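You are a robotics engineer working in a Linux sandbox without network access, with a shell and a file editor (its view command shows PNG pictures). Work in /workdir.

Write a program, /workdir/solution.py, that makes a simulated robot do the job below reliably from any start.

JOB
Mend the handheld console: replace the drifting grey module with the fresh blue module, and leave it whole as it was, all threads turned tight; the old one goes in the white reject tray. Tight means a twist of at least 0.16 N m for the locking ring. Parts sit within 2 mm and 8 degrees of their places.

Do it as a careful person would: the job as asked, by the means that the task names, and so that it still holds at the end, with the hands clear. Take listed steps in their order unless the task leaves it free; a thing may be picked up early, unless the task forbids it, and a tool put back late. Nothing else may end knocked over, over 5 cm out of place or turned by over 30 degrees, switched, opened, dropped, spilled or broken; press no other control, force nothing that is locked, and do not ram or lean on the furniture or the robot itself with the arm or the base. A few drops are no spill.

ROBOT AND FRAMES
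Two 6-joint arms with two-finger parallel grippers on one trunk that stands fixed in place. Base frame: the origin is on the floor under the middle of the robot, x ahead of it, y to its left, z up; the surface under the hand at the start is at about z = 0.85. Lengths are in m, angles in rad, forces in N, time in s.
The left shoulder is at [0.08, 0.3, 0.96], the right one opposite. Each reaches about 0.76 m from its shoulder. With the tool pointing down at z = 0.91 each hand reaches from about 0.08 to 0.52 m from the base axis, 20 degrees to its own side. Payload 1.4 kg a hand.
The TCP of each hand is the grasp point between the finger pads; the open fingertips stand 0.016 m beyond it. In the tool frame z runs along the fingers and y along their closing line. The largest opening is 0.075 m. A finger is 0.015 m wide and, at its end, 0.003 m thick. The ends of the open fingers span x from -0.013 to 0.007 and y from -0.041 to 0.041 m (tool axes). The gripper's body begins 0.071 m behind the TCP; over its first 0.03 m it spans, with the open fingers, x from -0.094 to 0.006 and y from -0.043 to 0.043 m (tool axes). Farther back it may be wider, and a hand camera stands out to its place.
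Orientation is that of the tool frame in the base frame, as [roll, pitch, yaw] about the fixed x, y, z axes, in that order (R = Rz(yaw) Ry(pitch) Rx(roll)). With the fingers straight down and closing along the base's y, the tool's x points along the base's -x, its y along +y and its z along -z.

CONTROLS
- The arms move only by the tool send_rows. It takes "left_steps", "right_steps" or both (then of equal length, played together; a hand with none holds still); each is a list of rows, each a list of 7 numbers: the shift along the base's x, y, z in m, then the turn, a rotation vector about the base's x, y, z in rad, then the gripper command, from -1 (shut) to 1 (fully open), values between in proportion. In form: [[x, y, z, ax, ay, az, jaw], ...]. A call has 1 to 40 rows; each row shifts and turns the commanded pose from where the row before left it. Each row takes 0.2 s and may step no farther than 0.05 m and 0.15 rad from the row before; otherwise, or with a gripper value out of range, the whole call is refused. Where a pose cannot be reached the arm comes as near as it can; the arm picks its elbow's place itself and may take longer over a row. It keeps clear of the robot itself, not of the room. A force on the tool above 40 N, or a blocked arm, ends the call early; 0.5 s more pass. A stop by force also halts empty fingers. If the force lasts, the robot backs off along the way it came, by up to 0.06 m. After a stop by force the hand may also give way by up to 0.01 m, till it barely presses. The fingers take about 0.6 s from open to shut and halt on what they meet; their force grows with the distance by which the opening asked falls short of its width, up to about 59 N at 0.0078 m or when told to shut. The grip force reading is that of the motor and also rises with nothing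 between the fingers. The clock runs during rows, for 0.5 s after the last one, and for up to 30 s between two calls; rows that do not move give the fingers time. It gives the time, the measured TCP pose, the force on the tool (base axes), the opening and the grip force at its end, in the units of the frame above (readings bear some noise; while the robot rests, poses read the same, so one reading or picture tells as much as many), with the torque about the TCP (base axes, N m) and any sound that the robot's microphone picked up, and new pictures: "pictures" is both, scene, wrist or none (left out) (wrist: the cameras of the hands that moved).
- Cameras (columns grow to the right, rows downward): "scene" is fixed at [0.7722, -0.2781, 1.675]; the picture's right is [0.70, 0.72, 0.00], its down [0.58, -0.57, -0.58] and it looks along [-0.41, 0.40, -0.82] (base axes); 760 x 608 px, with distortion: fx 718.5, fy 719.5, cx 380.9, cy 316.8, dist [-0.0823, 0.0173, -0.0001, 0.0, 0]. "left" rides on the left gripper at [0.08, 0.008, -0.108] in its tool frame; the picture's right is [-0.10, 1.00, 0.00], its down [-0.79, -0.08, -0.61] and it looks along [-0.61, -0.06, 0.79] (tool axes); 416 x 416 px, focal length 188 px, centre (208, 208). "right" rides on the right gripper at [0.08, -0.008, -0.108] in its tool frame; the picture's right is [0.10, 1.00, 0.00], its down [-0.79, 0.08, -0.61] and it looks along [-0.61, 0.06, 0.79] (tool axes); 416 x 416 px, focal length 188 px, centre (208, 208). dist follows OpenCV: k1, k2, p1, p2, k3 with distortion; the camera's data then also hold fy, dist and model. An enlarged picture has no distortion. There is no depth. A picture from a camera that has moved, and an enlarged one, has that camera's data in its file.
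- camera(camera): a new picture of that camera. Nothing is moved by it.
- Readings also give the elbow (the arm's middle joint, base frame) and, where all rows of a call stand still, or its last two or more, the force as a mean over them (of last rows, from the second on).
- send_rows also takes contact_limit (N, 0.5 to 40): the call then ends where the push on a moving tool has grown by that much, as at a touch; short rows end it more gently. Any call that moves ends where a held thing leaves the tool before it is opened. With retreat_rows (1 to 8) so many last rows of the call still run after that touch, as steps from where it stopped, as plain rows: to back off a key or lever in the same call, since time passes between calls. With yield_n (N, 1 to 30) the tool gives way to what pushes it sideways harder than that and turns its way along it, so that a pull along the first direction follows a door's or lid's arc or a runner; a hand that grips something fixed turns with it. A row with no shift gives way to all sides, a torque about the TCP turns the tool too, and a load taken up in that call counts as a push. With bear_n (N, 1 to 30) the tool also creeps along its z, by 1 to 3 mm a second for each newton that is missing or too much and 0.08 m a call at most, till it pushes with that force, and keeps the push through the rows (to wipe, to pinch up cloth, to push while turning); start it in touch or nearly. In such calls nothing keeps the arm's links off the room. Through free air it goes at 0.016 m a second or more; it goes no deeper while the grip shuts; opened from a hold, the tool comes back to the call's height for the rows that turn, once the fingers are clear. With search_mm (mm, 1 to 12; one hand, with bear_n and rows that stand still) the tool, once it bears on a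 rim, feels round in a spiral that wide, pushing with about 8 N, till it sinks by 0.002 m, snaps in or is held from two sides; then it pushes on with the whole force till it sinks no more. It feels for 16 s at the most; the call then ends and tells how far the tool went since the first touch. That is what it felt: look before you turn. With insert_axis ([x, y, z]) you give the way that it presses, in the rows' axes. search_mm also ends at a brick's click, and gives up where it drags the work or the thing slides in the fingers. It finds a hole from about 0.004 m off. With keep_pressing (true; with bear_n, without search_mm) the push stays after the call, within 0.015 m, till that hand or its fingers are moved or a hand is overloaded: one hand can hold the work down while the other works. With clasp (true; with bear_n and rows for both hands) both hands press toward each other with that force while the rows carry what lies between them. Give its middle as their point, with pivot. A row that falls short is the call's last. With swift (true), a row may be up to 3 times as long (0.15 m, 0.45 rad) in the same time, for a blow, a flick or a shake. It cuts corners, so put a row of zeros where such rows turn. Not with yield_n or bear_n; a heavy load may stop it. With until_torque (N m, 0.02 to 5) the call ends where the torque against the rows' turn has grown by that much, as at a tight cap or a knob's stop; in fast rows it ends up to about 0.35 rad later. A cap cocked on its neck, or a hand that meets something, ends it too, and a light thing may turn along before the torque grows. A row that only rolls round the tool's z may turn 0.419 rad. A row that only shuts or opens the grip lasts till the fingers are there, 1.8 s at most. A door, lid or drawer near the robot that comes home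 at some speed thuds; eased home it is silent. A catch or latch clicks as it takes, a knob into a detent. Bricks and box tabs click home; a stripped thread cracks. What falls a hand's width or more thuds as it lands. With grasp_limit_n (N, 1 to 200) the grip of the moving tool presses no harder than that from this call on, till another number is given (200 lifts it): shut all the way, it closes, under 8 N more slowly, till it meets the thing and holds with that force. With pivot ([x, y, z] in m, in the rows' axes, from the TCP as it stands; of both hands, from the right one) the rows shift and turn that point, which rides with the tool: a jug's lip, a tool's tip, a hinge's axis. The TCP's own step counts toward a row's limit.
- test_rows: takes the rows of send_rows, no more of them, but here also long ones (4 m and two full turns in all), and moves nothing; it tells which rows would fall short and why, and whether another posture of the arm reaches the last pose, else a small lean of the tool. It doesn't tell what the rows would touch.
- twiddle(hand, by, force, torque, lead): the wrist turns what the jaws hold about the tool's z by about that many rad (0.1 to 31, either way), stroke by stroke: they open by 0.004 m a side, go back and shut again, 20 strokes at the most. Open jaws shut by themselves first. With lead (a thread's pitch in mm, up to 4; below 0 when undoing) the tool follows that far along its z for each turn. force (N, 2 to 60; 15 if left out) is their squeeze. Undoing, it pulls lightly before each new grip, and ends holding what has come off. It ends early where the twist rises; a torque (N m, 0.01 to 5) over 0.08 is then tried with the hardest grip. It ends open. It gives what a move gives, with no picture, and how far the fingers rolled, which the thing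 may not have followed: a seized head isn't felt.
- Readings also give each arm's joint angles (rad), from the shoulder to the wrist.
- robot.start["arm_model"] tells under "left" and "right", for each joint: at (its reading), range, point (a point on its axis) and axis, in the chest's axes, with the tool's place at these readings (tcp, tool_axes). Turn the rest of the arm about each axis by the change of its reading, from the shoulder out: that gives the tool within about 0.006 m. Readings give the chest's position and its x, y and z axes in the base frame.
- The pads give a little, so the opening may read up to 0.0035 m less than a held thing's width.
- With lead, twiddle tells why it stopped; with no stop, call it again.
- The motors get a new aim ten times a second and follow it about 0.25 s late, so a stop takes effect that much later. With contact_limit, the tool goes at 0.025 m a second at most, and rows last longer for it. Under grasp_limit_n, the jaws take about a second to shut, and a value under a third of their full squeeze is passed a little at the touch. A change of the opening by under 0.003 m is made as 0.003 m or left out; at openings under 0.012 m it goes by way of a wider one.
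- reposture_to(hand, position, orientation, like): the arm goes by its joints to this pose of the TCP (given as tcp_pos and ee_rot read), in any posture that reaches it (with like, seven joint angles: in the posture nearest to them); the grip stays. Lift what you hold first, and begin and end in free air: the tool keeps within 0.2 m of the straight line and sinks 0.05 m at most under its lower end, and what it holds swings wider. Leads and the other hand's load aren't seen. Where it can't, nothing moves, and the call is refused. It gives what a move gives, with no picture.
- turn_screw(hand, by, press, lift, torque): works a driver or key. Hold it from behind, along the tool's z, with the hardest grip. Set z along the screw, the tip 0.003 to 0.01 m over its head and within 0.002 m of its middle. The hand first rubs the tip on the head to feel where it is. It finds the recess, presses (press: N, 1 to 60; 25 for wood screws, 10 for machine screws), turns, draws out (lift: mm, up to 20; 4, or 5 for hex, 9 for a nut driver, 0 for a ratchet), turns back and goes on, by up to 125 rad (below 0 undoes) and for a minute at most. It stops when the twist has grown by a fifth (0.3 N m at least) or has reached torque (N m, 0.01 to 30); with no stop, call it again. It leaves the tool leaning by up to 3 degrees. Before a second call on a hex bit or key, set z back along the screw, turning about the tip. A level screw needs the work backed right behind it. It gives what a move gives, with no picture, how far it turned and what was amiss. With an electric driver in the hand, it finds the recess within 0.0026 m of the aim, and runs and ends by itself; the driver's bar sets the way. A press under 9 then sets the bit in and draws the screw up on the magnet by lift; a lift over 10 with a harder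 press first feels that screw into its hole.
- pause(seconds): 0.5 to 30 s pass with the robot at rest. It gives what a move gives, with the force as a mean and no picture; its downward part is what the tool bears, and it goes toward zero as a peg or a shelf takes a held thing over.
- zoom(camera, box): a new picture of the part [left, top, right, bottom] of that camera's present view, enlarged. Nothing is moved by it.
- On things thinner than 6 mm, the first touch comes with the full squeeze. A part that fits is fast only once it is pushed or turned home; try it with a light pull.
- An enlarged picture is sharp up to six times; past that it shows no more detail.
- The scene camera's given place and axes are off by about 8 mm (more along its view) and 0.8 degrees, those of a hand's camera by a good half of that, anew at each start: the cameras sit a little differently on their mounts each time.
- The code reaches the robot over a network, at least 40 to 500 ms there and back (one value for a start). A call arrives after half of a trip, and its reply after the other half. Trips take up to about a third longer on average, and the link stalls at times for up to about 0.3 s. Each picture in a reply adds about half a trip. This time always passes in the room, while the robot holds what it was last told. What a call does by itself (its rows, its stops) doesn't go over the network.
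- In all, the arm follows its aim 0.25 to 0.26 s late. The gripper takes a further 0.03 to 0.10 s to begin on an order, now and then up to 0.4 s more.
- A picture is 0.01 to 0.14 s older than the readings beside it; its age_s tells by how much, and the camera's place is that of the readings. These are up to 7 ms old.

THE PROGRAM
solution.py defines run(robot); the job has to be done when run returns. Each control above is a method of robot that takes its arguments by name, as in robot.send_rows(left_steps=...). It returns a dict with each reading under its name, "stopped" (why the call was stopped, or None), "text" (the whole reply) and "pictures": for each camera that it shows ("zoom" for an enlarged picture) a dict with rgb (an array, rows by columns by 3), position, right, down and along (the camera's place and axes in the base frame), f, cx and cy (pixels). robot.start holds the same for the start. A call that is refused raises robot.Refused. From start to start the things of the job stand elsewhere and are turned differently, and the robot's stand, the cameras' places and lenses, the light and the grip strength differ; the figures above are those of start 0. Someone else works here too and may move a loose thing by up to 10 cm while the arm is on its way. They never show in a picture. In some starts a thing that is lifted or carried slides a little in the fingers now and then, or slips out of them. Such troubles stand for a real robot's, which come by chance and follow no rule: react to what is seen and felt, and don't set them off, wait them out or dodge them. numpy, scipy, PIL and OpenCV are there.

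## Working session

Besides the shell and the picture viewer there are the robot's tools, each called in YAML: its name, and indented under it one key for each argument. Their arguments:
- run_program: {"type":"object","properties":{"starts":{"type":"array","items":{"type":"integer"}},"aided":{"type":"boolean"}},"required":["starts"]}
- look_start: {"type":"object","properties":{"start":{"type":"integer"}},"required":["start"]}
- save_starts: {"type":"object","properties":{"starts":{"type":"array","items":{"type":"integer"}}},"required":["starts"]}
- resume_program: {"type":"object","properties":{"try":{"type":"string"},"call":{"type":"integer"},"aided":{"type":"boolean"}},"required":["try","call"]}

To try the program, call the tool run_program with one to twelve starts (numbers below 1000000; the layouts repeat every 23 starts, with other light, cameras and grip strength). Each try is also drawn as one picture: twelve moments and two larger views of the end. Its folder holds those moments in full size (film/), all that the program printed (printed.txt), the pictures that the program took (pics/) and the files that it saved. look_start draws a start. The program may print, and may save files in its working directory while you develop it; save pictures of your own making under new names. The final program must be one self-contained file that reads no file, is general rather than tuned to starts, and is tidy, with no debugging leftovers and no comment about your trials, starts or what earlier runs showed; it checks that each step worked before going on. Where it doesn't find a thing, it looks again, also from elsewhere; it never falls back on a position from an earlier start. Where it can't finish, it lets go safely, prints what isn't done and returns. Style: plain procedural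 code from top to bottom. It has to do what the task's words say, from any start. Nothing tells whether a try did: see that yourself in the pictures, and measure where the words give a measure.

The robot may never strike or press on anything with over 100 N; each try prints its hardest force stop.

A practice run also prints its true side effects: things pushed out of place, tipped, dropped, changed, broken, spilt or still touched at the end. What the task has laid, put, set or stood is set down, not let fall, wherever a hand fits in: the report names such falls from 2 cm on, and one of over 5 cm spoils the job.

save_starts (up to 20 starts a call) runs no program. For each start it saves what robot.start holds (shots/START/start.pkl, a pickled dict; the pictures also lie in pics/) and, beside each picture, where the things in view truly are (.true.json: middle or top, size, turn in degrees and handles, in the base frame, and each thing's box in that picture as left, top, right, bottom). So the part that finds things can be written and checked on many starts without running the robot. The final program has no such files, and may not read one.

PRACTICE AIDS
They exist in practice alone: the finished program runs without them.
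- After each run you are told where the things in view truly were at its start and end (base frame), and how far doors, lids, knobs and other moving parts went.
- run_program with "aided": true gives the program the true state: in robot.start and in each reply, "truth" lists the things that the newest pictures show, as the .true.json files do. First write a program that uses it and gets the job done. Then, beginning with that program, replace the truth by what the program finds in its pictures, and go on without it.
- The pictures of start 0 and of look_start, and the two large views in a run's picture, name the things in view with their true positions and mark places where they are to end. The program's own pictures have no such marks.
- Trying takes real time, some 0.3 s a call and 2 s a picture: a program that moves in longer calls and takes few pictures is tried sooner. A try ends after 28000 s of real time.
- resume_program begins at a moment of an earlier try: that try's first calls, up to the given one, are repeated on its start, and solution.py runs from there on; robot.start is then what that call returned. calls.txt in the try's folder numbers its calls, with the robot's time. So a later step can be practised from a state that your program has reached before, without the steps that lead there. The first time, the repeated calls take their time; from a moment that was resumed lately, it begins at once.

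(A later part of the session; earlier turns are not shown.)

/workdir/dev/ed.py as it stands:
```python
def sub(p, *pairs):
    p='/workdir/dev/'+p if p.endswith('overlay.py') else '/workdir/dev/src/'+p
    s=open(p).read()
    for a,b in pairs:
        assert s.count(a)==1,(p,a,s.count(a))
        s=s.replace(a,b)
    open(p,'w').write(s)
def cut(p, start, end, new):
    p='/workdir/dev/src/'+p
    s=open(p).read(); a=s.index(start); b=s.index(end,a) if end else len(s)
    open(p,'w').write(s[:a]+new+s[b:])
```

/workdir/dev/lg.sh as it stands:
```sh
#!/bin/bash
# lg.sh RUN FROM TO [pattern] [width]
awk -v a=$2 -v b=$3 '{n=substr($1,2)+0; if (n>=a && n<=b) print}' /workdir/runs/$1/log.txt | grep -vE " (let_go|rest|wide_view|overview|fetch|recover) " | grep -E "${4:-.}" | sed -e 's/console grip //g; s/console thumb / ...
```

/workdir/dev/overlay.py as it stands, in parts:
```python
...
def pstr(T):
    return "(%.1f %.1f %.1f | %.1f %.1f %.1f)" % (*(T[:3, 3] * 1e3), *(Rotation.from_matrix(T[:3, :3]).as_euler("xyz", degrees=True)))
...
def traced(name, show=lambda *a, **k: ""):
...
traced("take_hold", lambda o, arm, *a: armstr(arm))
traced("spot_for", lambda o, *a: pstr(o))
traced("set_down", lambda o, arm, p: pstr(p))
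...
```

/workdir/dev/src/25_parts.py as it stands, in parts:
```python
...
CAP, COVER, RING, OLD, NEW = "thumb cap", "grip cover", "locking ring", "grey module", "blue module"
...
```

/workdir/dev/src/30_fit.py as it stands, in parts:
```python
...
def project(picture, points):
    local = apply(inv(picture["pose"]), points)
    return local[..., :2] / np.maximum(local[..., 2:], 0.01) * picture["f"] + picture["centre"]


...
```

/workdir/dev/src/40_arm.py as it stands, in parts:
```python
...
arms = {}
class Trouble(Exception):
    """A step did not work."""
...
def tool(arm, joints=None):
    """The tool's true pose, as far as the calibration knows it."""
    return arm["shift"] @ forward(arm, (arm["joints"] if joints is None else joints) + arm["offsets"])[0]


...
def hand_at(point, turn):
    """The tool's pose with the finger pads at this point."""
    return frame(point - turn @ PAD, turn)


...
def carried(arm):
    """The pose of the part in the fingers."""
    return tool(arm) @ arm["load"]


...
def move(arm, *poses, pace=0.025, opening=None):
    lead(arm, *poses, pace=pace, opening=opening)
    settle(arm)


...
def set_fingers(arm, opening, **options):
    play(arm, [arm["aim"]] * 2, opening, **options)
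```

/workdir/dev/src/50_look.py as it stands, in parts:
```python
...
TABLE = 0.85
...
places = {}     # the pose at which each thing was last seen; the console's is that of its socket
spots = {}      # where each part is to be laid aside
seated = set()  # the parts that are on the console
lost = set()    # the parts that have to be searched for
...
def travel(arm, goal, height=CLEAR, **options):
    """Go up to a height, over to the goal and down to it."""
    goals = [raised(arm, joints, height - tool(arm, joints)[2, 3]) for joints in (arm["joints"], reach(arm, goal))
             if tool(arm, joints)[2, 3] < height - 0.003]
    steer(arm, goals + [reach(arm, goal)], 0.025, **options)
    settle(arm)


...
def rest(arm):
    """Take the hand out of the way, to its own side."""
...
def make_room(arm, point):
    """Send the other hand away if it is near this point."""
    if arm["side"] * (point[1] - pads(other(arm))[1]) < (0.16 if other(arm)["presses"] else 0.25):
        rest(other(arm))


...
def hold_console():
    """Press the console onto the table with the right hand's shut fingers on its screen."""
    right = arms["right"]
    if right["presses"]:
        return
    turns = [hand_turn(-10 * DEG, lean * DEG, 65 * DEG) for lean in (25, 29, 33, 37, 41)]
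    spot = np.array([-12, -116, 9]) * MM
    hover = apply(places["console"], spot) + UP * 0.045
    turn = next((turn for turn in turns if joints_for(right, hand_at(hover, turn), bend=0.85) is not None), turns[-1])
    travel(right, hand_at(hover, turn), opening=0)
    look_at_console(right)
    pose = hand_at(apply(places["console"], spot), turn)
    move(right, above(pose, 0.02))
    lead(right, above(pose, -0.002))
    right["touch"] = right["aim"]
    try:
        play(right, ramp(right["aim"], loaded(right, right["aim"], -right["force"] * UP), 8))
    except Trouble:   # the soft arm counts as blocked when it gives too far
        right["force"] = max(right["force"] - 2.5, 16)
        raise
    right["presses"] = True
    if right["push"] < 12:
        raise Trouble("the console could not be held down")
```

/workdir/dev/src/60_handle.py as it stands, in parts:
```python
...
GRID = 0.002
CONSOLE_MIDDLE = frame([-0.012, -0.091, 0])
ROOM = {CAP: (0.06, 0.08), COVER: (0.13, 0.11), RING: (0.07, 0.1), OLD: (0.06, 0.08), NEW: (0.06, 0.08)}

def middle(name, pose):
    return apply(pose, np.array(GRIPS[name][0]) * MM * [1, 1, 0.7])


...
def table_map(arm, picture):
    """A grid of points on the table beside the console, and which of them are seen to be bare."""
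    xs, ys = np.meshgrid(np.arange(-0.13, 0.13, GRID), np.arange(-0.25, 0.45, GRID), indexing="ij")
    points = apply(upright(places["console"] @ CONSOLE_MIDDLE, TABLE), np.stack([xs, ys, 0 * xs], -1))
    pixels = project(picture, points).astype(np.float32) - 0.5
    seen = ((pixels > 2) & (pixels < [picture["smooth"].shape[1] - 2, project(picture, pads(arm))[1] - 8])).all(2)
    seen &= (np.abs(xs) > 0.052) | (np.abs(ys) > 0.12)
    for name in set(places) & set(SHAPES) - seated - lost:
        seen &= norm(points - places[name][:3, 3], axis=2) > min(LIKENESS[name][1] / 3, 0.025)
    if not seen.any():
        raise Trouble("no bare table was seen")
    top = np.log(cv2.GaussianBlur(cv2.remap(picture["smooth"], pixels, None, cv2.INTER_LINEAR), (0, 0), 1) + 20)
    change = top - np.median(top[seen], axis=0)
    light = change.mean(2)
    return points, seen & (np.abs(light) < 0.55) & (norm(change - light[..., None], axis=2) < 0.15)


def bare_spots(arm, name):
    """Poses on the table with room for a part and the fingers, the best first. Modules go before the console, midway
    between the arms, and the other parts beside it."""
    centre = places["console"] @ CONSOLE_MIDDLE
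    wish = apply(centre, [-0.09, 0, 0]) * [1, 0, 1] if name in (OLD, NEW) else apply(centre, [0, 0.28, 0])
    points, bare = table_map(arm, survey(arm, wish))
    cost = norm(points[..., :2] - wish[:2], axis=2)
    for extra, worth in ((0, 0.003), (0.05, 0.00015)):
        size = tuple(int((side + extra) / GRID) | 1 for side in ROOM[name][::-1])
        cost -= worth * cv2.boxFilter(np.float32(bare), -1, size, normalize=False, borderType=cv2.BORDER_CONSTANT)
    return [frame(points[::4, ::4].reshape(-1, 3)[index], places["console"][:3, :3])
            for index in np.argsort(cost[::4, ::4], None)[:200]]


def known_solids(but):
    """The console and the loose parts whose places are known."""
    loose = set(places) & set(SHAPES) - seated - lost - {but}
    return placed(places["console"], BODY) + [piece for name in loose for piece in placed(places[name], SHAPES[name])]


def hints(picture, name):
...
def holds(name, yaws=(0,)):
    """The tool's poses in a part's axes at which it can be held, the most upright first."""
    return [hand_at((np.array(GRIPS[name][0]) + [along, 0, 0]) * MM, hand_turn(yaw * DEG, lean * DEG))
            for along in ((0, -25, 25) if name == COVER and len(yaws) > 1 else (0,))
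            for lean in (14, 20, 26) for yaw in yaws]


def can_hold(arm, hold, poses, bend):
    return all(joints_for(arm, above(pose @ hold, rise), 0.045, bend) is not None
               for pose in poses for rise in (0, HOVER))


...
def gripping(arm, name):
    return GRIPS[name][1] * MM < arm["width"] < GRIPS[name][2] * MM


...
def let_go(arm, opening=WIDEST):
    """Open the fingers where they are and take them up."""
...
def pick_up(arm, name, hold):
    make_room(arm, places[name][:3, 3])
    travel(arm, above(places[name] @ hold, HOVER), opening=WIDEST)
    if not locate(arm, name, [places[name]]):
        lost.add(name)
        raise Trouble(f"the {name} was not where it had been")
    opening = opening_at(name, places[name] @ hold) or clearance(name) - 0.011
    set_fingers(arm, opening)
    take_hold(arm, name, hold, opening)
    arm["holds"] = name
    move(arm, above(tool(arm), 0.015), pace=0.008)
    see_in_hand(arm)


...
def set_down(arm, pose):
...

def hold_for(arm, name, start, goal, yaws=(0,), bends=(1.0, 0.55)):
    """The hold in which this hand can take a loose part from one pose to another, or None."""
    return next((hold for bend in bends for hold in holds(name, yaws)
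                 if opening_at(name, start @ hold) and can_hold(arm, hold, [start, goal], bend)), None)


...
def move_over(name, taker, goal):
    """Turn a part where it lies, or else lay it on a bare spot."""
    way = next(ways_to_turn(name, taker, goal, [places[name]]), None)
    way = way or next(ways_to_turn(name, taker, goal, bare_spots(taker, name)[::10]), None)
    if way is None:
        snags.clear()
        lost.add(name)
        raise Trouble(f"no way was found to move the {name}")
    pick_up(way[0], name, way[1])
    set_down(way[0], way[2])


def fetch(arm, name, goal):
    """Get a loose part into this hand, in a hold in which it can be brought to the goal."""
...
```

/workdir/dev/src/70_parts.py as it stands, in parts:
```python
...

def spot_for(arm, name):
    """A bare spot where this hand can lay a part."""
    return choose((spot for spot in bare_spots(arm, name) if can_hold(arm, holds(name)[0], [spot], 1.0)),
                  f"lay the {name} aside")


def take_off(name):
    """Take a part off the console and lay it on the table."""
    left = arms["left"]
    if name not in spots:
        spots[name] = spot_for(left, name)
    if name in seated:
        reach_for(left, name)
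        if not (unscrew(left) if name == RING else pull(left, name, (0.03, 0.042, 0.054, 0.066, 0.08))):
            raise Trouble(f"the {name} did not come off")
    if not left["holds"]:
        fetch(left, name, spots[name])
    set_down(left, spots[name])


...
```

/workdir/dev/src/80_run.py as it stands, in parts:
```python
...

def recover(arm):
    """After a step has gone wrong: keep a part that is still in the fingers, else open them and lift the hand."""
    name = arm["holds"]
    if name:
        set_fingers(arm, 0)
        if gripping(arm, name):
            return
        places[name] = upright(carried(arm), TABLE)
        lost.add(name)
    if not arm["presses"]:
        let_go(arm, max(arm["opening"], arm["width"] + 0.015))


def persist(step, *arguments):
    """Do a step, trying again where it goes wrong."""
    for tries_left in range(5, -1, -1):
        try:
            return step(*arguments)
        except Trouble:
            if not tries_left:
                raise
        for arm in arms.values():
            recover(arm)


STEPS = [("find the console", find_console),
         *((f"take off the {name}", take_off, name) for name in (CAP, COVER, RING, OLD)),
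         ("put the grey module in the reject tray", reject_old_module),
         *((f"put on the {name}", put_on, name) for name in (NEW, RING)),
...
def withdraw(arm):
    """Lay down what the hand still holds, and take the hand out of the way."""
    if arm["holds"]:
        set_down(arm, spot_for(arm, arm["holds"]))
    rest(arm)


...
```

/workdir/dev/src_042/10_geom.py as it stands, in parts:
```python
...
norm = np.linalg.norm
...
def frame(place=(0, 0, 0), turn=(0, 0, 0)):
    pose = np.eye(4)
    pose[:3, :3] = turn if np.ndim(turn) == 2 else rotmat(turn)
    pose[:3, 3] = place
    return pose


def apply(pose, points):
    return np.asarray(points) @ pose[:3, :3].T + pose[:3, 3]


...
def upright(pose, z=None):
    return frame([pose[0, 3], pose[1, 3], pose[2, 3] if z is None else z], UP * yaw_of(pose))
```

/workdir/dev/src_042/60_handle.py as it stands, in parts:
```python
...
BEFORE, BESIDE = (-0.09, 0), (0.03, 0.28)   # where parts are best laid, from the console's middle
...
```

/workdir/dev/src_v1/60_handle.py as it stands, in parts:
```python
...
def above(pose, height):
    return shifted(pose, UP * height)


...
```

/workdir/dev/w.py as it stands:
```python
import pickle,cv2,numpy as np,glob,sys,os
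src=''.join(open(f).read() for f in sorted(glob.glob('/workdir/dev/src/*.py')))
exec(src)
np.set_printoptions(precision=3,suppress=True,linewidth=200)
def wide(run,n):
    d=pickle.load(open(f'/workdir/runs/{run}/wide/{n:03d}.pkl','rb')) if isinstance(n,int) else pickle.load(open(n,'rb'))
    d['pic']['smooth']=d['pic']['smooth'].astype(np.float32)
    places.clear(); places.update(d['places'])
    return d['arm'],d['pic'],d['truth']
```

View /workdir/runs/044_start10/film.png

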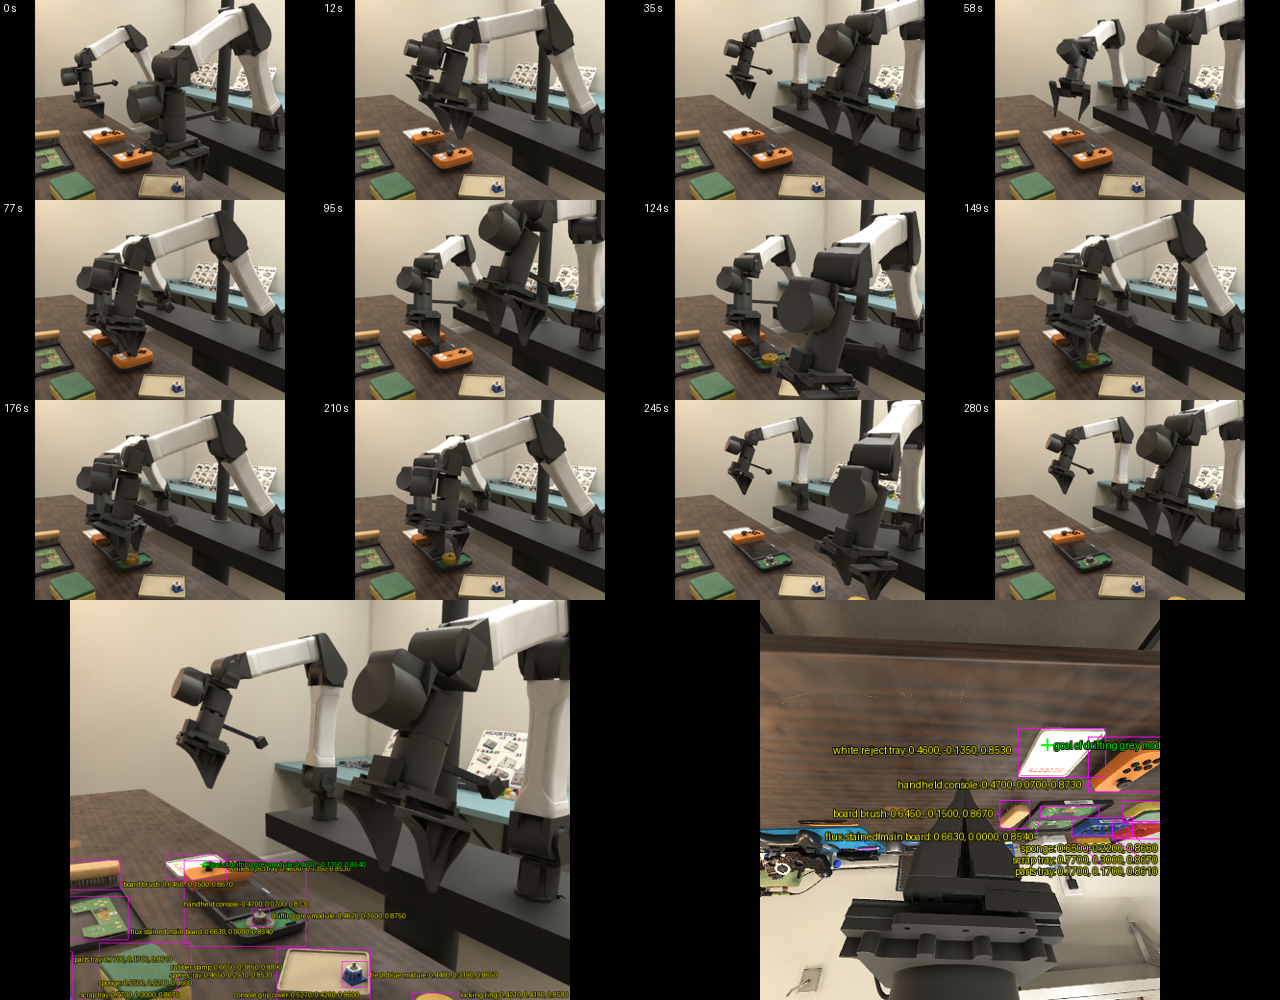

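```bash
cd /workdir; cat > /tmp/a.py <<'E'
exec(open('/workdir/dev/w.py').read())
ims=[]
for r,n in (('044_start10',50),('044_start8',50),('044_start11',63),('044_start6',63),('044_start12',63),('044_start7',63)):
    f=min(glob.glob(f'/workdir/runs/{r}/wide/*.pkl'),key=lambda f:abs(int(f[-7:-4])-n))
    arm,pic,truth=wide(r,f)
    seated.clear(); seated.update([COVER,RING,OLD] if n==50 else [RING,OLD])
    points,bare=table_map(arm,pic)
    px=project(pic,points).astype(np.float32)
    top=cv2.remap(pic['smooth'],px,None,cv2.INTER_LINEAR)[:,:,::-1]
    top=np.uint8(np.clip(top*1.4,0,255)); m=top.copy(); m[~bare]=m[~bare]*0.4+np.array([0,0,150])
    ims.append(cv2.resize(np.hstack([top,m]),None,fx=1.6,fy=1.3))
cv2.imwrite('/tmp/p.png',np.vstack(ims))
E
python3 /tmp/a.py
```

```text
(no output)
```

View /tmp/p.png

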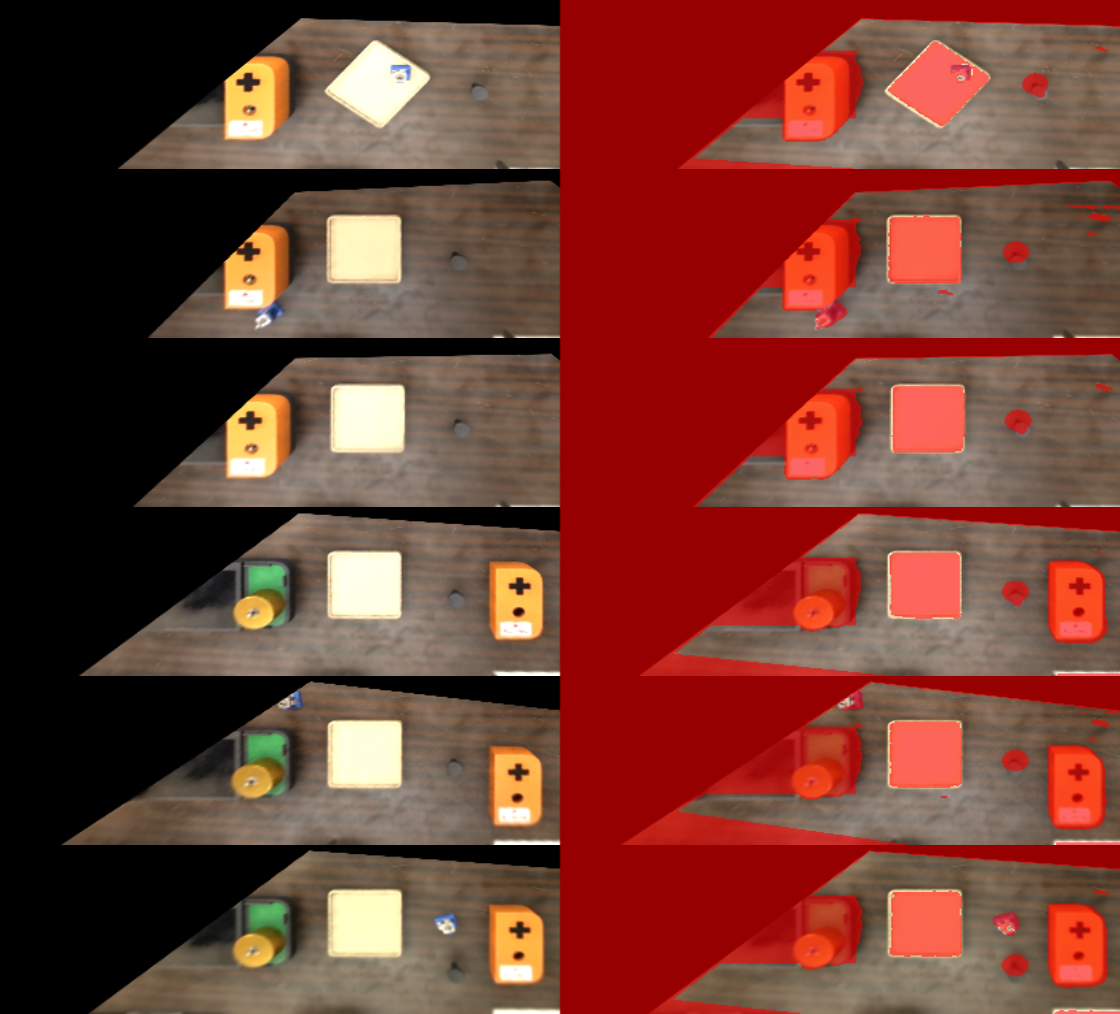

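```bash
cd /workdir; cat > /tmp/e.py <<'E'
import sys; sys.path.insert(0,'/workdir/dev')
from ed import *
cut('60_handle.py','def bare_spots(','def known_solids(','''def bare_spots(arm, name):
    """Poses on the table at which this hand can lay a part, the best first. Modules go before the console, midway
    between the arms, and the other parts beside it."""
    centre = places["console"] @ CONSOLE_MIDDLE
    wishes = [apply(centre, [*BESIDE[name], 0])] if name in BESIDE else []
    for wish in wishes + [apply(centre, [-0.09, 0, 0]) * [1, 0, 1], apply(centre, [-0.05, 0.25, 0])]:
        points, bare = table_map(arm, survey(arm, wish))
        sizes = [tuple(int((side + extra) / GRID) | 1 for side in ROOM[name][::-1]) for extra in (0, 0.05)]
        near, far = (cv2.boxFilter(np.float32(bare), -1, size, borderType=cv2.BORDER_CONSTANT)[::5, ::5]
                     for size in sizes)
        points, far = points[::5, ::5][near > 0.985], far[near > 0.985]
        poses = [frame(point, centre[:3, :3]) @ frame(-middle(name, np.eye(4)) * [1, 1, 0])
                 for point in points[np.argsort(norm((points - wish)[:, :2], axis=1) - 0.15 * far)]]
        poses = [pose for pose in poses[:150] if any(can_hold(arm, hold, [pose], 1.0) for hold in holds(name)[:2])]
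        if poses:
            return poses
    raise Trouble(f"no room was found for the {name}")


''')
sub('60_handle.py',('ROOM = {','BESIDE = {CAP: (0.02, 0.3), COVER: (0, 0.41), RING: (-0.06, 0.31)}   # from the console\'s middle\nROOM = {'),
('np.arange(-0.25, 0.45, GRID)','np.arange(-0.25, 0.5, GRID)'),
('COVER: (0.13, 0.11), RING: (0.07, 0.1)','COVER: (0.124, 0.1), RING: (0.07, 0.09)'),
('bare_spots(taker, name)[::10]','bare_spots(taker, name)[::7]'),
('''    arm["holds"] = name
    move(arm, above(tool(arm), 0.015), pace=0.008)
''','''    arm["holds"] = name
    spots[name] = [places[name], *spots.get(name, [])]
    move(arm, above(tool(arm), 0.015), pace=0.008)
'''),
('''def hold_for(''','''def lay_aside(arm):
    """Set the held part down on its best spot. If that is taken, the next try uses another."""
    name = arm["holds"]
    best = spots[name][0]
    spots[name].sort(key=lambda spot: norm(spot[:2, 3] - best[:2, 3]) < 0.05)
    set_down(arm, best)


def hold_for('''))
cut('70_parts.py','def spot_for(','def take_off(','')
sub('70_parts.py',('spots[name] = spot_for(left, name)','spots[name] = bare_spots(left, name)'),
('''    if not left["holds"]:
        fetch(left, name, spots[name])
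    set_down(left, spots[name])
''','''    if left["holds"]:
        lay_aside(left)
'''))
sub('50_look.py',('''    travel(right, hand_at(hover, turn), opening=0)
''','''    if not arms["left"]["holds"]:
        make_room(right, hover)
    travel(right, hand_at(hover, turn), opening=0)
'''),('# where each part is to be laid aside','# where each part may be laid aside, the best pose first'))
cut('80_run.py','def recover(','STEPS = ','''def recover(arm):
    """After a step has gone wrong: keep a part that is still in the fingers, else open them and draw the hand back."""
    name = arm["holds"]
    if name:
        set_fingers(arm, 0)
        if gripping(arm, name):
            return
        places[name] = upright(carried(arm), TABLE)
        lost.add(name)
    if not arm["presses"]:
        let_go(arm, max(arm["opening"], arm["width"] + 0.015))
        rest(arm)


def persist(step, *arguments):
    """Do a step, trying again where it goes wrong."""
    for attempt in range(TRIES):
        try:
            for arm in list(arms.values())[::(-1) ** (attempt + 1)] if attempt else ():
                recover(arm)
            return step(*arguments)
        except Trouble:
            if attempt == TRIES - 1:
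                raise


TRIES = 8
''')
sub('80_run.py',('set_down(arm, spot_for(arm, arm["holds"]))','lay_aside(arm)'))
sub('overlay.py',('traced("spot_for", lambda o, *a: pstr(o))','traced("bare_spots", lambda o, *a: "%d %s" % (len(o), pstr(o[0])))'))
E
python3 /tmp/e.py; cat > /tmp/a.py <<'E'
exec(open('/workdir/dev/w.py').read())
import time
for f in sorted(glob.glob('/workdir/runs/04[34]*/wide/032.pkl')):
    arm,pic,truth=wide(None,f)
    survey=lambda a,w: pic
    seated.clear(); seated.update([CAP,COVER,RING,OLD]); s=f[14:26]+str(places['console'][:2,3])
    for name in (CAP,COVER,RING):
        t0=time.time()
        try:
            p=bare_spots(arm,name); places[name]=p[0]; seated.discard(name)
            s+=' | %s %d %s'%(name[-5:],len(p),((p[0][:2,3]-(places['console']@CONSOLE_MIDDLE)[:2,3])*1e3).round())
        except Trouble as t: s+=str(t)
    print(s,'%.1f'%(time.time()-t0))
E
python3 /tmp/a.py;  dev/build.sh dev/full.py
```

```text
043_start2/w[0.495 0.11 ] | b cap 116 [ 26. 300.] | cover 61 [ 20. 410.] |  ring 14 [-43. 361.] 0.2
043_start4/w[0.473 0.209] | b cap 133 [ 22. 300.] | cover 83 [ 15. 410.] |  ring 94 [-58. 310.] 0.4
043_start5/w[0.429 0.113] | b cap 150 [-11. 310.] | cover 57 [ 10. 410.] |  ring 56 [-61. 310.] 0.1
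044_start10/[0.473 0.164] | b cap 148 [ 27. 310.] | cover 70 [  8. 410.] |  ring 56 [-63. 309.] 0.2
044_start11/[0.473 0.205] | b cap 135 [ 21. 300.] | cover 69 [ 14. 410.] |  ring 70 [-49. 320.] 0.4
044_start12/[0.494 0.064] | b cap 134 [ 23. 300.] | cover 59 [ 26. 410.] |  ring 37 [-47. 320.] 0.2
044_start6/w[0.482 0.109] | b cap 147 [ 24. 300.] | cover 82 [ 18. 410.] |  ring 81 [-46. 321.] 0.3
044_start7/w[0.487 0.107] | b cap 131 [ 43. 310.] | cover 60 [ 16. 410.] |  ring 27 [-57. 311.] 0.2
044_start8/w[0.419 0.212] | b cap 150 [ 20. 300.] | cover 73 [ 12. 410.] |  ring 84 [-50. 320.] 0.2
1566 solution.py
```

run_program:
  starts: [8,10,11,15,16,17,18,19]
  aided: true

```text
start 8: the program ran to its end; ended at 685 s after 480 calls; force stops 0; side effects: none; picture: runs/045_start8/film.png
truly, at the start (base frame, m): fresh blue module middle [0.509, 0.207, 0.861], turned -55.0 degrees; console grip cover middle [0.42, 0.211, 0.874], turned -90.0 degrees; console thumb cap middle [0.432, 0.211, 0.887], turned -90.0 degrees; white reject tray top [0.41, -0.085, 0.854], turned -90.0 degrees; spares tray middle [0.41, 0.325, 0.853], turned -90.0 degrees; handheld console middle [0.42, 0.12, 0.873], turned -90.0 degrees; sponge middle [0.6, 0.27, 0.866]; white reject tray middle [0.41, -0.085, 0.853], turned -90.0 degrees; rubber stamp middle [0.615, 0.435, 0.889], turned -90.0 degrees; board brush middle [0.595, -0.1, 0.867], turned -10.0 degrees; new joystick module middle [0.696, 0.26, 0.863], turned -90.0 degrees; new joystick module middle [0.696, 0.222, 0.863], turned -90.0 degrees; repair ticket middle [0.587, 0.55, 0.85], turned -90.0 degrees; new joystick module middle [0.696, 0.184, 0.863], turned -90.0 degrees; flux-stained main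 board middle [0.613, 0.05, 0.854], turned -90.0 degrees; scrap tray middle [0.72, 0.35, 0.867], turned -90.0 degrees
truly, at the end (base frame, m): fresh blue module middle [0.432, 0.21, 0.875], turned -90.0 degrees; locking ring middle [0.397, 0.469, 0.858], turned 52.0 degrees; console grip cover middle [0.423, 0.529, 0.86], turned -90.0 degrees; console thumb cap middle [0.444, 0.42, 0.859], turned -90.0 degrees; drifting grey module middle [0.411, -0.087, 0.865], turned -90.0 degrees; white reject tray top [0.41, -0.085, 0.854], turned -90.0 degrees; spares tray middle [0.41, 0.325, 0.853], turned -90.0 degrees; handheld console middle [0.42, 0.12, 0.873], turned -90.0 degrees; sponge middle [0.6, 0.27, 0.866]; white reject tray middle [0.41, -0.085, 0.853], turned -90.0 degrees; rubber stamp middle [0.615, 0.435, 0.889], turned -90.0 degrees; board brush middle [0.595, -0.1, 0.867], turned -10.0 degrees; repair ticket middle [0.587, 0.55, 0.85], turned -90.0 degrees; new joystick module middle [0.696, 0.26, 0.863], turned -90.0 degrees; new joystick module middle [0.696, 0.222, 0.863], turned -90.0 degrees; scrap tray middle [0.72, 0.35, 0.867], turned -90.0 degrees
truly, parts that move: tweezers leg turns from 0 (shut) to 4 (open) degrees: -0 at the start, -0 to -0 on the way, -0 at the end; flux remover spray trigger turns from 0 (shut) to 20 (open) degrees: -0 at the start, -0 to -0 on the way, -0 at the end
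Stopped because the locking ring was not found. Not done: put on the locking ring; tighten the locking ring; put on the grip cover; put on the thumb cap
clock 685 calls 480 cpu 31 ['the locking ring was not where it had been@185', 'the locking ring was not found@230', 'the locking ring was not found@273', 'the locking ring was not found@314', 'the locking ring was not found@355', 'the locking ring was not found@397', 'the locking ring was not found@438', 'the locking ring was not found@479']

start 10: the program ran to its end; ended at 598 s after 340 calls; force stops 1, the hardest at 40 N; side effects: none; picture: runs/045_start10/film.png
truly, at the start (base frame, m): fresh blue module middle [0.448, 0.319, 0.865], turned -92.0 degrees; console grip cover middle [0.47, 0.161, 0.874], turned -90.0 degrees; console thumb cap middle [0.482, 0.161, 0.887], turned -90.0 degrees; white reject tray top [0.46, -0.135, 0.854], turned -90.0 degrees; spares tray middle [0.465, 0.291, 0.853], turned -129.0 degrees; white reject tray middle [0.46, -0.135, 0.853], turned -90.0 degrees; handheld console middle [0.47, 0.07, 0.873], turned -90.0 degrees; sponge middle [0.65, 0.22, 0.866]; rubber stamp middle [0.665, 0.385, 0.889], turned -90.0 degrees; board brush middle [0.645, -0.15, 0.867], turned -10.0 degrees; repair ticket middle [0.637, 0.5, 0.85], turned -90.0 degrees; scrap tray middle [0.77, 0.3, 0.867], turned -90.0 degrees; ink pad middle [0.75, 0.495, 0.858], turned -90.0 degrees; parts tray middle [0.77, 0.17, 0.861], turned -90.0 degrees; flux-stained main board middle [0.663, 0.0, 0.854], turned -90.0 degrees; flux brush middle [0.818, -0.25, 0.855], turned -88.0 degrees
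truly, at the end (base frame, m): fresh blue module middle [0.479, 0.159, 0.875], turned -90.0 degrees; locking ring middle [0.479, 0.16, 0.872], turned -40.0 degrees; console grip cover middle [0.467, 0.16, 0.874], turned -90.0 degrees; console thumb cap middle [0.479, 0.16, 0.887], turned -80.0 degrees; drifting grey module middle [0.464, -0.13, 0.865], turned -89.0 degrees; white reject tray top [0.46, -0.135, 0.854], turned -90.0 degrees; spares tray middle [0.465, 0.291, 0.853], turned -129.0 degrees; white reject tray middle [0.46, -0.135, 0.853], turned -90.0 degrees; handheld console middle [0.468, 0.069, 0.873], turned -90.0 degrees; sponge middle [0.65, 0.22, 0.866]; rubber stamp middle [0.665, 0.385, 0.889], turned -90.0 degrees; board brush middle [0.645, -0.15, 0.867], turned -10.0 degrees; repair ticket middle [0.637, 0.5, 0.85], turned -90.0 degrees; scrap tray middle [0.77, 0.3, 0.867], turned -90.0 degrees; ink pad middle [0.75, 0.495, 0.858], turned -90.0 degrees; flux-stained main board middle [0.663, 0.0, 0.854], turned -90.0 degrees
clock 598 calls 340 cpu 25 ['stopped in row 14 (right hand): the force on the tool passed its limit at 40 N (the readings are from after the stop); the commanded pose is now the measured one@195']

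start 11: the program ran to its end; ended at 731 s after 346 calls; force stops 0; side effects: none; picture: runs/045_start11/film.png
truly, at the start (base frame, m): fresh blue module middle [0.367, 0.061, 0.861], turned 83.0 degrees; console grip cover middle [0.47, 0.211, 0.874], turned -90.0 degrees; console thumb cap middle [0.482, 0.211, 0.887], turned -90.0 degrees; white reject tray top [0.46, -0.085, 0.854], turned -90.0 degrees; spares tray middle [0.46, 0.325, 0.853], turned -90.0 degrees; handheld console middle [0.47, 0.12, 0.873], turned -90.0 degrees; white reject tray middle [0.46, -0.085, 0.853], turned -90.0 degrees; sponge middle [0.65, 0.27, 0.866]; rubber stamp middle [0.665, 0.435, 0.889], turned -90.0 degrees; board brush middle [0.645, -0.1, 0.867], turned -10.0 degrees; repair ticket middle [0.637, 0.55, 0.85], turned -90.0 degrees; flux-stained main board middle [0.663, 0.05, 0.854], turned -90.0 degrees; parts tray middle [0.77, 0.22, 0.861], turned -90.0 degrees; tweezers middle [0.691, -0.568, 0.853], turned -90.0 degrees; board tray middle [0.705, 0.05, 0.856], turned -90.0 degrees; tweezers leg middle [0.696, -0.57, 0.853], turned to -0.0 degrees (shut 0.0, open 4.0)
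truly, at the end (base frame, m): fresh blue module middle [0.479, 0.208, 0.875], turned -89.0 degrees; locking ring middle [0.479, 0.209, 0.872], turned -126.0 degrees; console grip cover middle [0.467, 0.209, 0.874], turned -89.0 degrees; console thumb cap middle [0.479, 0.209, 0.887], turned -99.0 degrees; drifting grey module middle [0.46, -0.087, 0.865], turned -90.0 degrees; white reject tray top [0.46, -0.085, 0.854], turned -90.0 degrees; spares tray middle [0.46, 0.325, 0.853], turned -90.0 degrees; handheld console middle [0.469, 0.118, 0.873], turned -89.0 degrees; white reject tray middle [0.46, -0.085, 0.853], turned -90.0 degrees; sponge middle [0.65, 0.27, 0.866]; board brush middle [0.645, -0.1, 0.867], turned -10.0 degrees; flux-stained main board middle [0.663, 0.05, 0.854], turned -90.0 degrees; scrap tray middle [0.77, 0.35, 0.867], turned -90.0 degrees; tweezers middle [0.691, -0.568, 0.853], turned -90.0 degrees; tweezers leg middle [0.696, -0.57, 0.853], turned to -0.0 degrees (shut 0.0, open 4.0); parts tray middle [0.77, 0.22, 0.861], turned -90.0 degrees
truly, parts that move: tweezers leg turns from 0 (shut) to 4 (open) degrees: -0 at the start, -0 to -0 on the way, -0 at the end
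clock 731 calls 346 cpu 25 ['stopped in row 8 (right hand): the arm was blocked (hand on something outside); the commanded pose is now the measured one@37', 'stopped in row 8 (right hand): the arm was blocked (hand on something outside); the commanded pose is now the measured one@47']

start 15: the program ran to its end; ended at 733 s after 341 calls; force stops 0; side effects: none; picture: runs/045_start15/film.png
truly, at the start (base frame, m): fresh blue module middle [0.517, 0.078, 0.861], turned 69.0 degrees; console grip cover middle [0.42, 0.061, 0.874], turned -90.0 degrees; console thumb cap middle [0.432, 0.061, 0.887], turned -90.0 degrees; white reject tray top [0.41, -0.235, 0.854], turned -90.0 degrees; white reject tray middle [0.41, -0.235, 0.853], turned -90.0 degrees; spares tray middle [0.41, 0.175, 0.853], turned -90.0 degrees; board brush middle [0.595, -0.25, 0.867], turned -10.0 degrees; rubber stamp middle [0.615, 0.285, 0.889], turned -90.0 degrees; handheld console middle [0.42, -0.03, 0.873], turned -90.0 degrees; sponge middle [0.6, 0.12, 0.866]; flux-stained main board middle [0.613, -0.1, 0.854], turned -90.0 degrees; board tray middle [0.655, -0.1, 0.856], turned -90.0 degrees; scrap tray middle [0.72, 0.2, 0.867], turned -90.0 degrees; new joystick module middle [0.696, 0.11, 0.863], turned -90.0 degrees; unsoldered main board middle [0.701, -0.1, 0.854], turned -90.0 degrees; new joystick module middle [0.696, 0.072, 0.863], turned -90.0 degrees
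truly, at the end (base frame, m): fresh blue module middle [0.431, 0.06, 0.875], turned -90.0 degrees; locking ring middle [0.431, 0.061, 0.872], turned -121.0 degrees; console grip cover middle [0.419, 0.062, 0.874], turned -90.0 degrees; console thumb cap middle [0.431, 0.061, 0.887], turned -75.0 degrees; drifting grey module middle [0.411, -0.235, 0.865], turned -90.0 degrees; white reject tray top [0.41, -0.235, 0.854], turned -90.0 degrees; white reject tray middle [0.41, -0.235, 0.853], turned -90.0 degrees; spares tray middle [0.41, 0.175, 0.853], turned -90.0 degrees; board brush middle [0.595, -0.25, 0.867], turned -10.0 degrees; rubber stamp middle [0.615, 0.285, 0.889], turned -90.0 degrees; handheld console middle [0.419, -0.03, 0.873], turned -90.0 degrees; sponge middle [0.6, 0.12, 0.866]; flux-stained main board middle [0.613, -0.1, 0.854], turned -90.0 degrees; board tray middle [0.655, -0.1, 0.856], turned -90.0 degrees; scrap tray middle [0.72, 0.2, 0.867], turned -90.0 degrees; unsoldered main board middle [0.701, -0.1, 0.854], turned -90.0 degrees
clock 733 calls 341 cpu 29 ['the blue module was not where it had been@160']

start 16: the program ran to its end; ended at 623 s after 318 calls; force stops 0; side effects: none; picture: runs/045_start16/film.png
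truly, at the start (base frame, m): fresh blue module middle [0.336, 0.139, 0.861], turned -115.0 degrees; console grip cover middle [0.42, 0.111, 0.874], turned -90.0 degrees; console thumb cap middle [0.432, 0.111, 0.887], turned -90.0 degrees; white reject tray top [0.41, -0.185, 0.854], turned -90.0 degrees; spares tray middle [0.41, 0.225, 0.853], turned -90.0 degrees; white reject tray middle [0.41, -0.185, 0.853], turned -90.0 degrees; rubber stamp middle [0.615, 0.335, 0.889], turned -90.0 degrees; board brush middle [0.595, -0.2, 0.867], turned -10.0 degrees; repair ticket middle [0.587, 0.45, 0.85], turned -90.0 degrees; sponge middle [0.6, 0.17, 0.866]; handheld console middle [0.42, 0.02, 0.873], turned -90.0 degrees; ink pad middle [0.7, 0.445, 0.858], turned -90.0 degrees; scrap tray middle [0.72, 0.25, 0.867], turned -90.0 degrees; flux-stained main board middle [0.613, -0.05, 0.854], turned -90.0 degrees; worn joystick module middle [0.723, 0.272, 0.863], turned -90.0 degrees; new joystick module middle [0.696, 0.16, 0.863], turned -90.0 degrees
truly, at the end (base frame, m): fresh blue module middle [0.43, 0.111, 0.875], turned -90.0 degrees; locking ring middle [0.43, 0.112, 0.872], turned -131.0 degrees; console grip cover middle [0.418, 0.112, 0.874], turned -90.0 degrees; console thumb cap middle [0.43, 0.112, 0.887], turned -79.0 degrees; drifting grey module middle [0.409, -0.186, 0.865], turned -89.0 degrees; white reject tray top [0.41, -0.185, 0.854], turned -90.0 degrees; spares tray middle [0.41, 0.225, 0.853], turned -90.0 degrees; white reject tray middle [0.41, -0.185, 0.853], turned -90.0 degrees; rubber stamp middle [0.615, 0.335, 0.889], turned -90.0 degrees; board brush middle [0.595, -0.2, 0.867], turned -10.0 degrees; repair ticket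 middle [0.587, 0.45, 0.85], turned -90.0 degrees; sponge middle [0.6, 0.17, 0.866]; handheld console middle [0.419, 0.021, 0.873], turned -90.0 degrees; ink pad middle [0.7, 0.445, 0.858], turned -90.0 degrees; flux-stained main board middle [0.613, -0.05, 0.854], turned -90.0 degrees; worn joystick module middle [0.723, 0.272, 0.863], turned -90.0 degrees
clock 623 calls 318 cpu 23 []

start 17: the program ran to its end; ended at 638 s after 320 calls; force stops 0; side effects: none; picture: runs/045_start17/film.png
truly, at the start (base frame, m): fresh blue module middle [0.377, 0.031, 0.861], turned -139.0 degrees; console grip cover middle [0.47, 0.111, 0.874], turned -90.0 degrees; console thumb cap middle [0.482, 0.111, 0.887], turned -90.0 degrees; white reject tray top [0.46, -0.185, 0.854], turned -90.0 degrees; spares tray middle [0.46, 0.225, 0.853], turned -90.0 degrees; white reject tray middle [0.46, -0.185, 0.853], turned -90.0 degrees; board brush middle [0.645, -0.2, 0.867], turned -10.0 degrees; rubber stamp middle [0.665, 0.335, 0.889], turned -90.0 degrees; repair ticket middle [0.637, 0.45, 0.85], turned -90.0 degrees; sponge middle [0.65, 0.17, 0.866]; handheld console middle [0.47, 0.02, 0.873], turned -90.0 degrees; flux-stained main board middle [0.663, -0.05, 0.854], turned -90.0 degrees; new joystick module middle [0.746, 0.16, 0.863], turned -90.0 degrees; scrap tray middle [0.77, 0.25, 0.867], turned -90.0 degrees; worn joystick module middle [0.773, 0.272, 0.863], turned -90.0 degrees; worn joystick module middle [0.773, 0.233, 0.863], turned -50.0 degrees
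truly, at the end (base frame, m): fresh blue module middle [0.481, 0.111, 0.875], turned -90.0 degrees; locking ring middle [0.481, 0.112, 0.872], turned -131.0 degrees; console grip cover middle [0.469, 0.112, 0.874], turned -90.0 degrees; console thumb cap middle [0.481, 0.112, 0.887], turned -81.0 degrees; drifting grey module middle [0.46, -0.185, 0.865], turned -90.0 degrees; white reject tray top [0.46, -0.185, 0.854], turned -90.0 degrees; spares tray middle [0.46, 0.225, 0.853], turned -90.0 degrees; white reject tray middle [0.46, -0.185, 0.853], turned -90.0 degrees; rubber stamp middle [0.665, 0.335, 0.889], turned -90.0 degrees; repair ticket middle [0.637, 0.45, 0.85], turned -90.0 degrees; board brush middle [0.645, -0.2, 0.867], turned -10.0 degrees; handheld console middle [0.469, 0.021, 0.873], turned -90.0 degrees; sponge middle [0.65, 0.17, 0.866]; ink pad middle [0.75, 0.445, 0.858], turned -90.0 degrees; flux-stained main board middle [0.663, -0.05, 0.854], turned -90.0 degrees; new joystick module middle [0.746, 0.16, 0.863], turned -90.0 degrees
clock 638 calls 320 cpu 23 []

start 18: the program ran to its end; ended at 616 s after 335 calls; force stops 0; side effects: none; picture: runs/045_start18/film.png
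truly, at the start (base frame, m): fresh blue module middle [0.383, 0.072, 0.861], turned 85.0 degrees; console grip cover middle [0.47, 0.161, 0.874], turned -90.0 degrees; console thumb cap middle [0.482, 0.161, 0.887], turned -90.0 degrees; white reject tray top [0.46, -0.135, 0.854], turned -90.0 degrees; spares tray middle [0.46, 0.275, 0.853], turned -90.0 degrees; white reject tray middle [0.46, -0.135, 0.853], turned -90.0 degrees; handheld console middle [0.47, 0.07, 0.873], turned -90.0 degrees; sponge middle [0.65, 0.22, 0.866]; rubber stamp middle [0.665, 0.385, 0.889], turned -90.0 degrees; board brush middle [0.645, -0.15, 0.867], turned -10.0 degrees; repair ticket middle [0.637, 0.5, 0.85], turned -90.0 degrees; ink pad middle [0.75, 0.495, 0.858], turned -90.0 degrees; flux-stained main board middle [0.663, 0.0, 0.854], turned -90.0 degrees; parts tray middle [0.77, 0.17, 0.861], turned -90.0 degrees; new thumb cap middle [0.792, 0.21, 0.861], turned -90.0 degrees; new thumb cap middle [0.792, 0.172, 0.861], turned -90.0 degrees
truly, at the end (base frame, m): fresh blue module middle [0.482, 0.16, 0.875], turned -90.0 degrees; locking ring middle [0.482, 0.161, 0.872], turned -31.0 degrees; console grip cover middle [0.47, 0.161, 0.874], turned -90.0 degrees; console thumb cap middle [0.482, 0.161, 0.887], turned -81.0 degrees; drifting grey module middle [0.459, -0.135, 0.865], turned -90.0 degrees; white reject tray top [0.46, -0.135, 0.854], turned -90.0 degrees; spares tray middle [0.46, 0.275, 0.853], turned -90.0 degrees; white reject tray middle [0.46, -0.135, 0.853], turned -90.0 degrees; handheld console middle [0.47, 0.07, 0.873], turned -90.0 degrees; sponge middle [0.65, 0.22, 0.866]; rubber stamp middle [0.665, 0.385, 0.889], turned -90.0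 degrees; board brush middle [0.645, -0.15, 0.867], turned -10.0 degrees; scrap tray middle [0.77, 0.3, 0.867], turned -90.0 degrees
clock 616 calls 335 cpu 25 []

start 19: the program ran to its end; ended at 565 s after 320 calls; force stops 0; side effects: none; picture: runs/045_start19/film.png
truly, at the start (base frame, m): fresh blue module middle [0.406, 0.371, 0.861], turned 5.0 degrees; console grip cover middle [0.47, 0.161, 0.874], turned -90.0 degrees; console thumb cap middle [0.482, 0.161, 0.887], turned -90.0 degrees; white reject tray top [0.46, -0.135, 0.854], turned -90.0 degrees; spares tray middle [0.46, 0.275, 0.853], turned -90.0 degrees; white reject tray middle [0.46, -0.135, 0.853], turned -90.0 degrees; handheld console middle [0.47, 0.07, 0.873], turned -90.0 degrees; sponge middle [0.65, 0.22, 0.866]; rubber stamp middle [0.665, 0.385, 0.889], turned -90.0 degrees; board brush middle [0.645, -0.15, 0.867], turned -10.0 degrees; repair ticket middle [0.637, 0.5, 0.85], turned -90.0 degrees; new joystick module middle [0.746, 0.172, 0.863], turned -90.0 degrees; new joystick module middle [0.746, 0.134, 0.863], turned -90.0 degrees; ink pad middle [0.75, 0.495, 0.858], turned -90.0 degrees; flux-stained main board middle [0.663, 0.0, 0.854], turned -90.0 degrees; parts tray middle [0.77, 0.17, 0.861], turned -90.0 degrees
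truly, at the end (base frame, m): fresh blue module middle [0.481, 0.16, 0.875], turned -90.0 degrees; locking ring middle [0.481, 0.161, 0.872], turned -121.0 degrees; console grip cover middle [0.469, 0.161, 0.874], turned -90.0 degrees; console thumb cap middle [0.481, 0.161, 0.887], turned -78.0 degrees; drifting grey module middle [0.462, -0.134, 0.865], turned -90.0 degrees; white reject tray top [0.46, -0.135, 0.854], turned -90.0 degrees; spares tray middle [0.46, 0.275, 0.853], turned -90.0 degrees; white reject tray middle [0.46, -0.135, 0.853], turned -90.0 degrees; handheld console middle [0.469, 0.07, 0.873], turned -90.0 degrees; sponge middle [0.65, 0.22, 0.866]; rubber stamp middle [0.665, 0.385, 0.889], turned -90.0 degrees; board brush middle [0.645, -0.15, 0.867], turned -10.0 degrees; repair ticket middle [0.637, 0.5, 0.85], turned -90.0 degrees; new joystick module middle [0.746, 0.172, 0.863], turned -90.0 degrees; scrap tray middle [0.77, 0.3, 0.867], turned -90.0 degrees; ink pad middle [0.75, 0.495, 0.858], turned -90.0 degrees
clock 565 calls 320 cpu 24 []
```

```bash
cd /workdir; dev/lg.sh 045_start8 182 200 "hints|locate|TROUB|rec#" 250; ls runs/045_start8/wide | grep jpg | head -20 | tr '\n' ' '; dev/lg.sh 045_start10 185 203 "slide|push|>>|TROUB|hold_c" 200;  grep -E "^19[0-6] " runs/045_start10/forces.txt | cut -c1-170; dev/lg.sh 045_start15 150 168 "locate|TROUB" 200; python3 - <<'E'
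import cv2,glob,numpy as np
f=[x for x in sorted(glob.glob('/workdir/runs/045_start8/wide/*.jpg')) if int(x[-7:-4])>185][:2]
g=[x for x in sorted(glob.glob('/workdir/runs/045_start8/fits/*.jpg'))][-1:]
cv2.imwrite('/tmp/p.png',np.hstack([cv2.resize(cv2.imread(x),(600,600)) for x in f]))
E
```

```text
[185 353] rec#38 lockingring q=0.04 (359.0 433.8 851.4 | 0.0 -0.0 -0.2) d(10.5 2.6 -0.2 | 0.0 -0.0 -0.1)
[185 353] locate locking ring False (348.5 431.2 851.6 | 0.0 0.0 -0.1) | locking ring [397, 469, 858] y52.0 t0
[190 360] hints locking ring []
[195 374] hints locking ring [[0.591, -0.363, 0.856]]
[196 374] rec#39 lockingring q=0.01 (578.4 -349.6 849.9 | -0.0 0.0 0.0) d(-12.9 13.9 -0.1 | -0.0 0.0 0.0)
[196 374] locate locking ring False (348.5 431.2 851.6 | 0.0 0.0 -0.1) | locking ring [397, 469, 858] y52.0 t0
[198 377] hints locking ring [[0.617, -0.176, 0.856], [0.588, 0.058, 0.856]]
[199 377] rec#40 lockingring q=0.23 (561.3 67.6 849.6 | -0.1 0.1 0.2) d(-26.7 9.2 -0.4 | -0.1 0.1 0.2)
[199 377] locate locking ring False (348.5 431.2 851.6 | 0.0 0.0 -0.1) | locking ring [397, 469, 858] y52.0 t0
[200 377] rec#41 lockingring q=0.10 (649.8 -215.2 849.8 | -0.0 -0.0 -0.1) d(32.6 -39.1 -0.2 | -0.0 -0.0 -0.1)
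[200 377] locate locking ring False (348.5 431.2 851.6 | 0.0 0.0 -0.1) | locking ring [397, 469, 858] y52.0 t0
003.jpg 005.jpg 032.jpg 050.jpg 063.jpg 119.jpg 142.jpg 157.jpg 159.jpg 161.jpg 190.jpg 195.jpg 198.jpg 202.jpg 206.jpg 210.jpg 214.jpg 219.jpg 224.jpg 229.jpg [191 357] hold_console r pads [457.8 44.2 866.4] w 0.0 F 21.2
[195 362] >> stopped in row 14 (right hand): the force on the tool passed its limit at 40 N (the readings are from after the stop); the commanded pose is now the measured one stopped in row 14 (right 
[195 362] !! TROUBLE in slide_in : stopped in row 14 (right hand): the force on the tool passed its limit at 40 N (the readings are from after the stop); the commanded pose is now the measured one | b
191 356.6 l 20 l F[3.7, -1.3, 1.2] T[0.04, 0.08, 0.01] w44.0 g54 r F[0.4, -0.4, 21.7] T[-0.06, 0.08, -0.02] w0.0 g39
194 358.8 l 6 l F[-3.5, 1.3, -2.2] T[-0.05, -0.09, 0.04] w44.0 g53 r F[-0.2, -0.4, 21.3] T[-0.04, 0.14, 0.02] w0.0 g38
195 362.2 l 28 l F[1.0, 0.1, -2.4] T[-0.06, 0.05, 0.02] w44.0 g53 r F[1.5, 0.0, 4.9] T[0.16, 0.03, 0.0] w0.0 g0
196 363.1 l 2 l F[-0.6, 0.3, -0.7] T[-0.1, 0.0, 0.01] w44.0 g54 r F[1.9, 1.4, 2.4] T[0.03, 0.08, -0.01] w0.0 g0
[151 343] locate grey module True (395.6 -238.6 853.6 | 0.0 0.0 -0.1) | blue module [517, 78, 861] y69.0 t0; grey module [411, -235, 865] y-90.0 t0
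[155 349] locate blue module True (505.6 74.0 852.7 | 0.0 0.0 158.7) | blue module [517, 78, 861] y69.0 t0; grey module [411, -235, 865] y-90.0 t0
[160 364] locate blue module False (505.6 74.0 852.7 | 0.0 0.0 158.7) | blue module [509, 18, 861] y68.0 t0; grey module [411, -235, 865] y-90.0 t0
[160 364] !! TROUBLE in move_over : the blue module was not where it had been | blue module [509, 18, 861] y68.0 t0; cover [424, 377, 860] y-90.0 t0; cap [442, 268, 859] y-90.0 t0; console [419, -30, 
[167 377] locate blue module True (496.7 14.8 850.7 | 0.0 0.0 157.0) | blue module [509, 18, 861] y68.0 t0; grey module [411, -235, 865] y-90.0 t0
```

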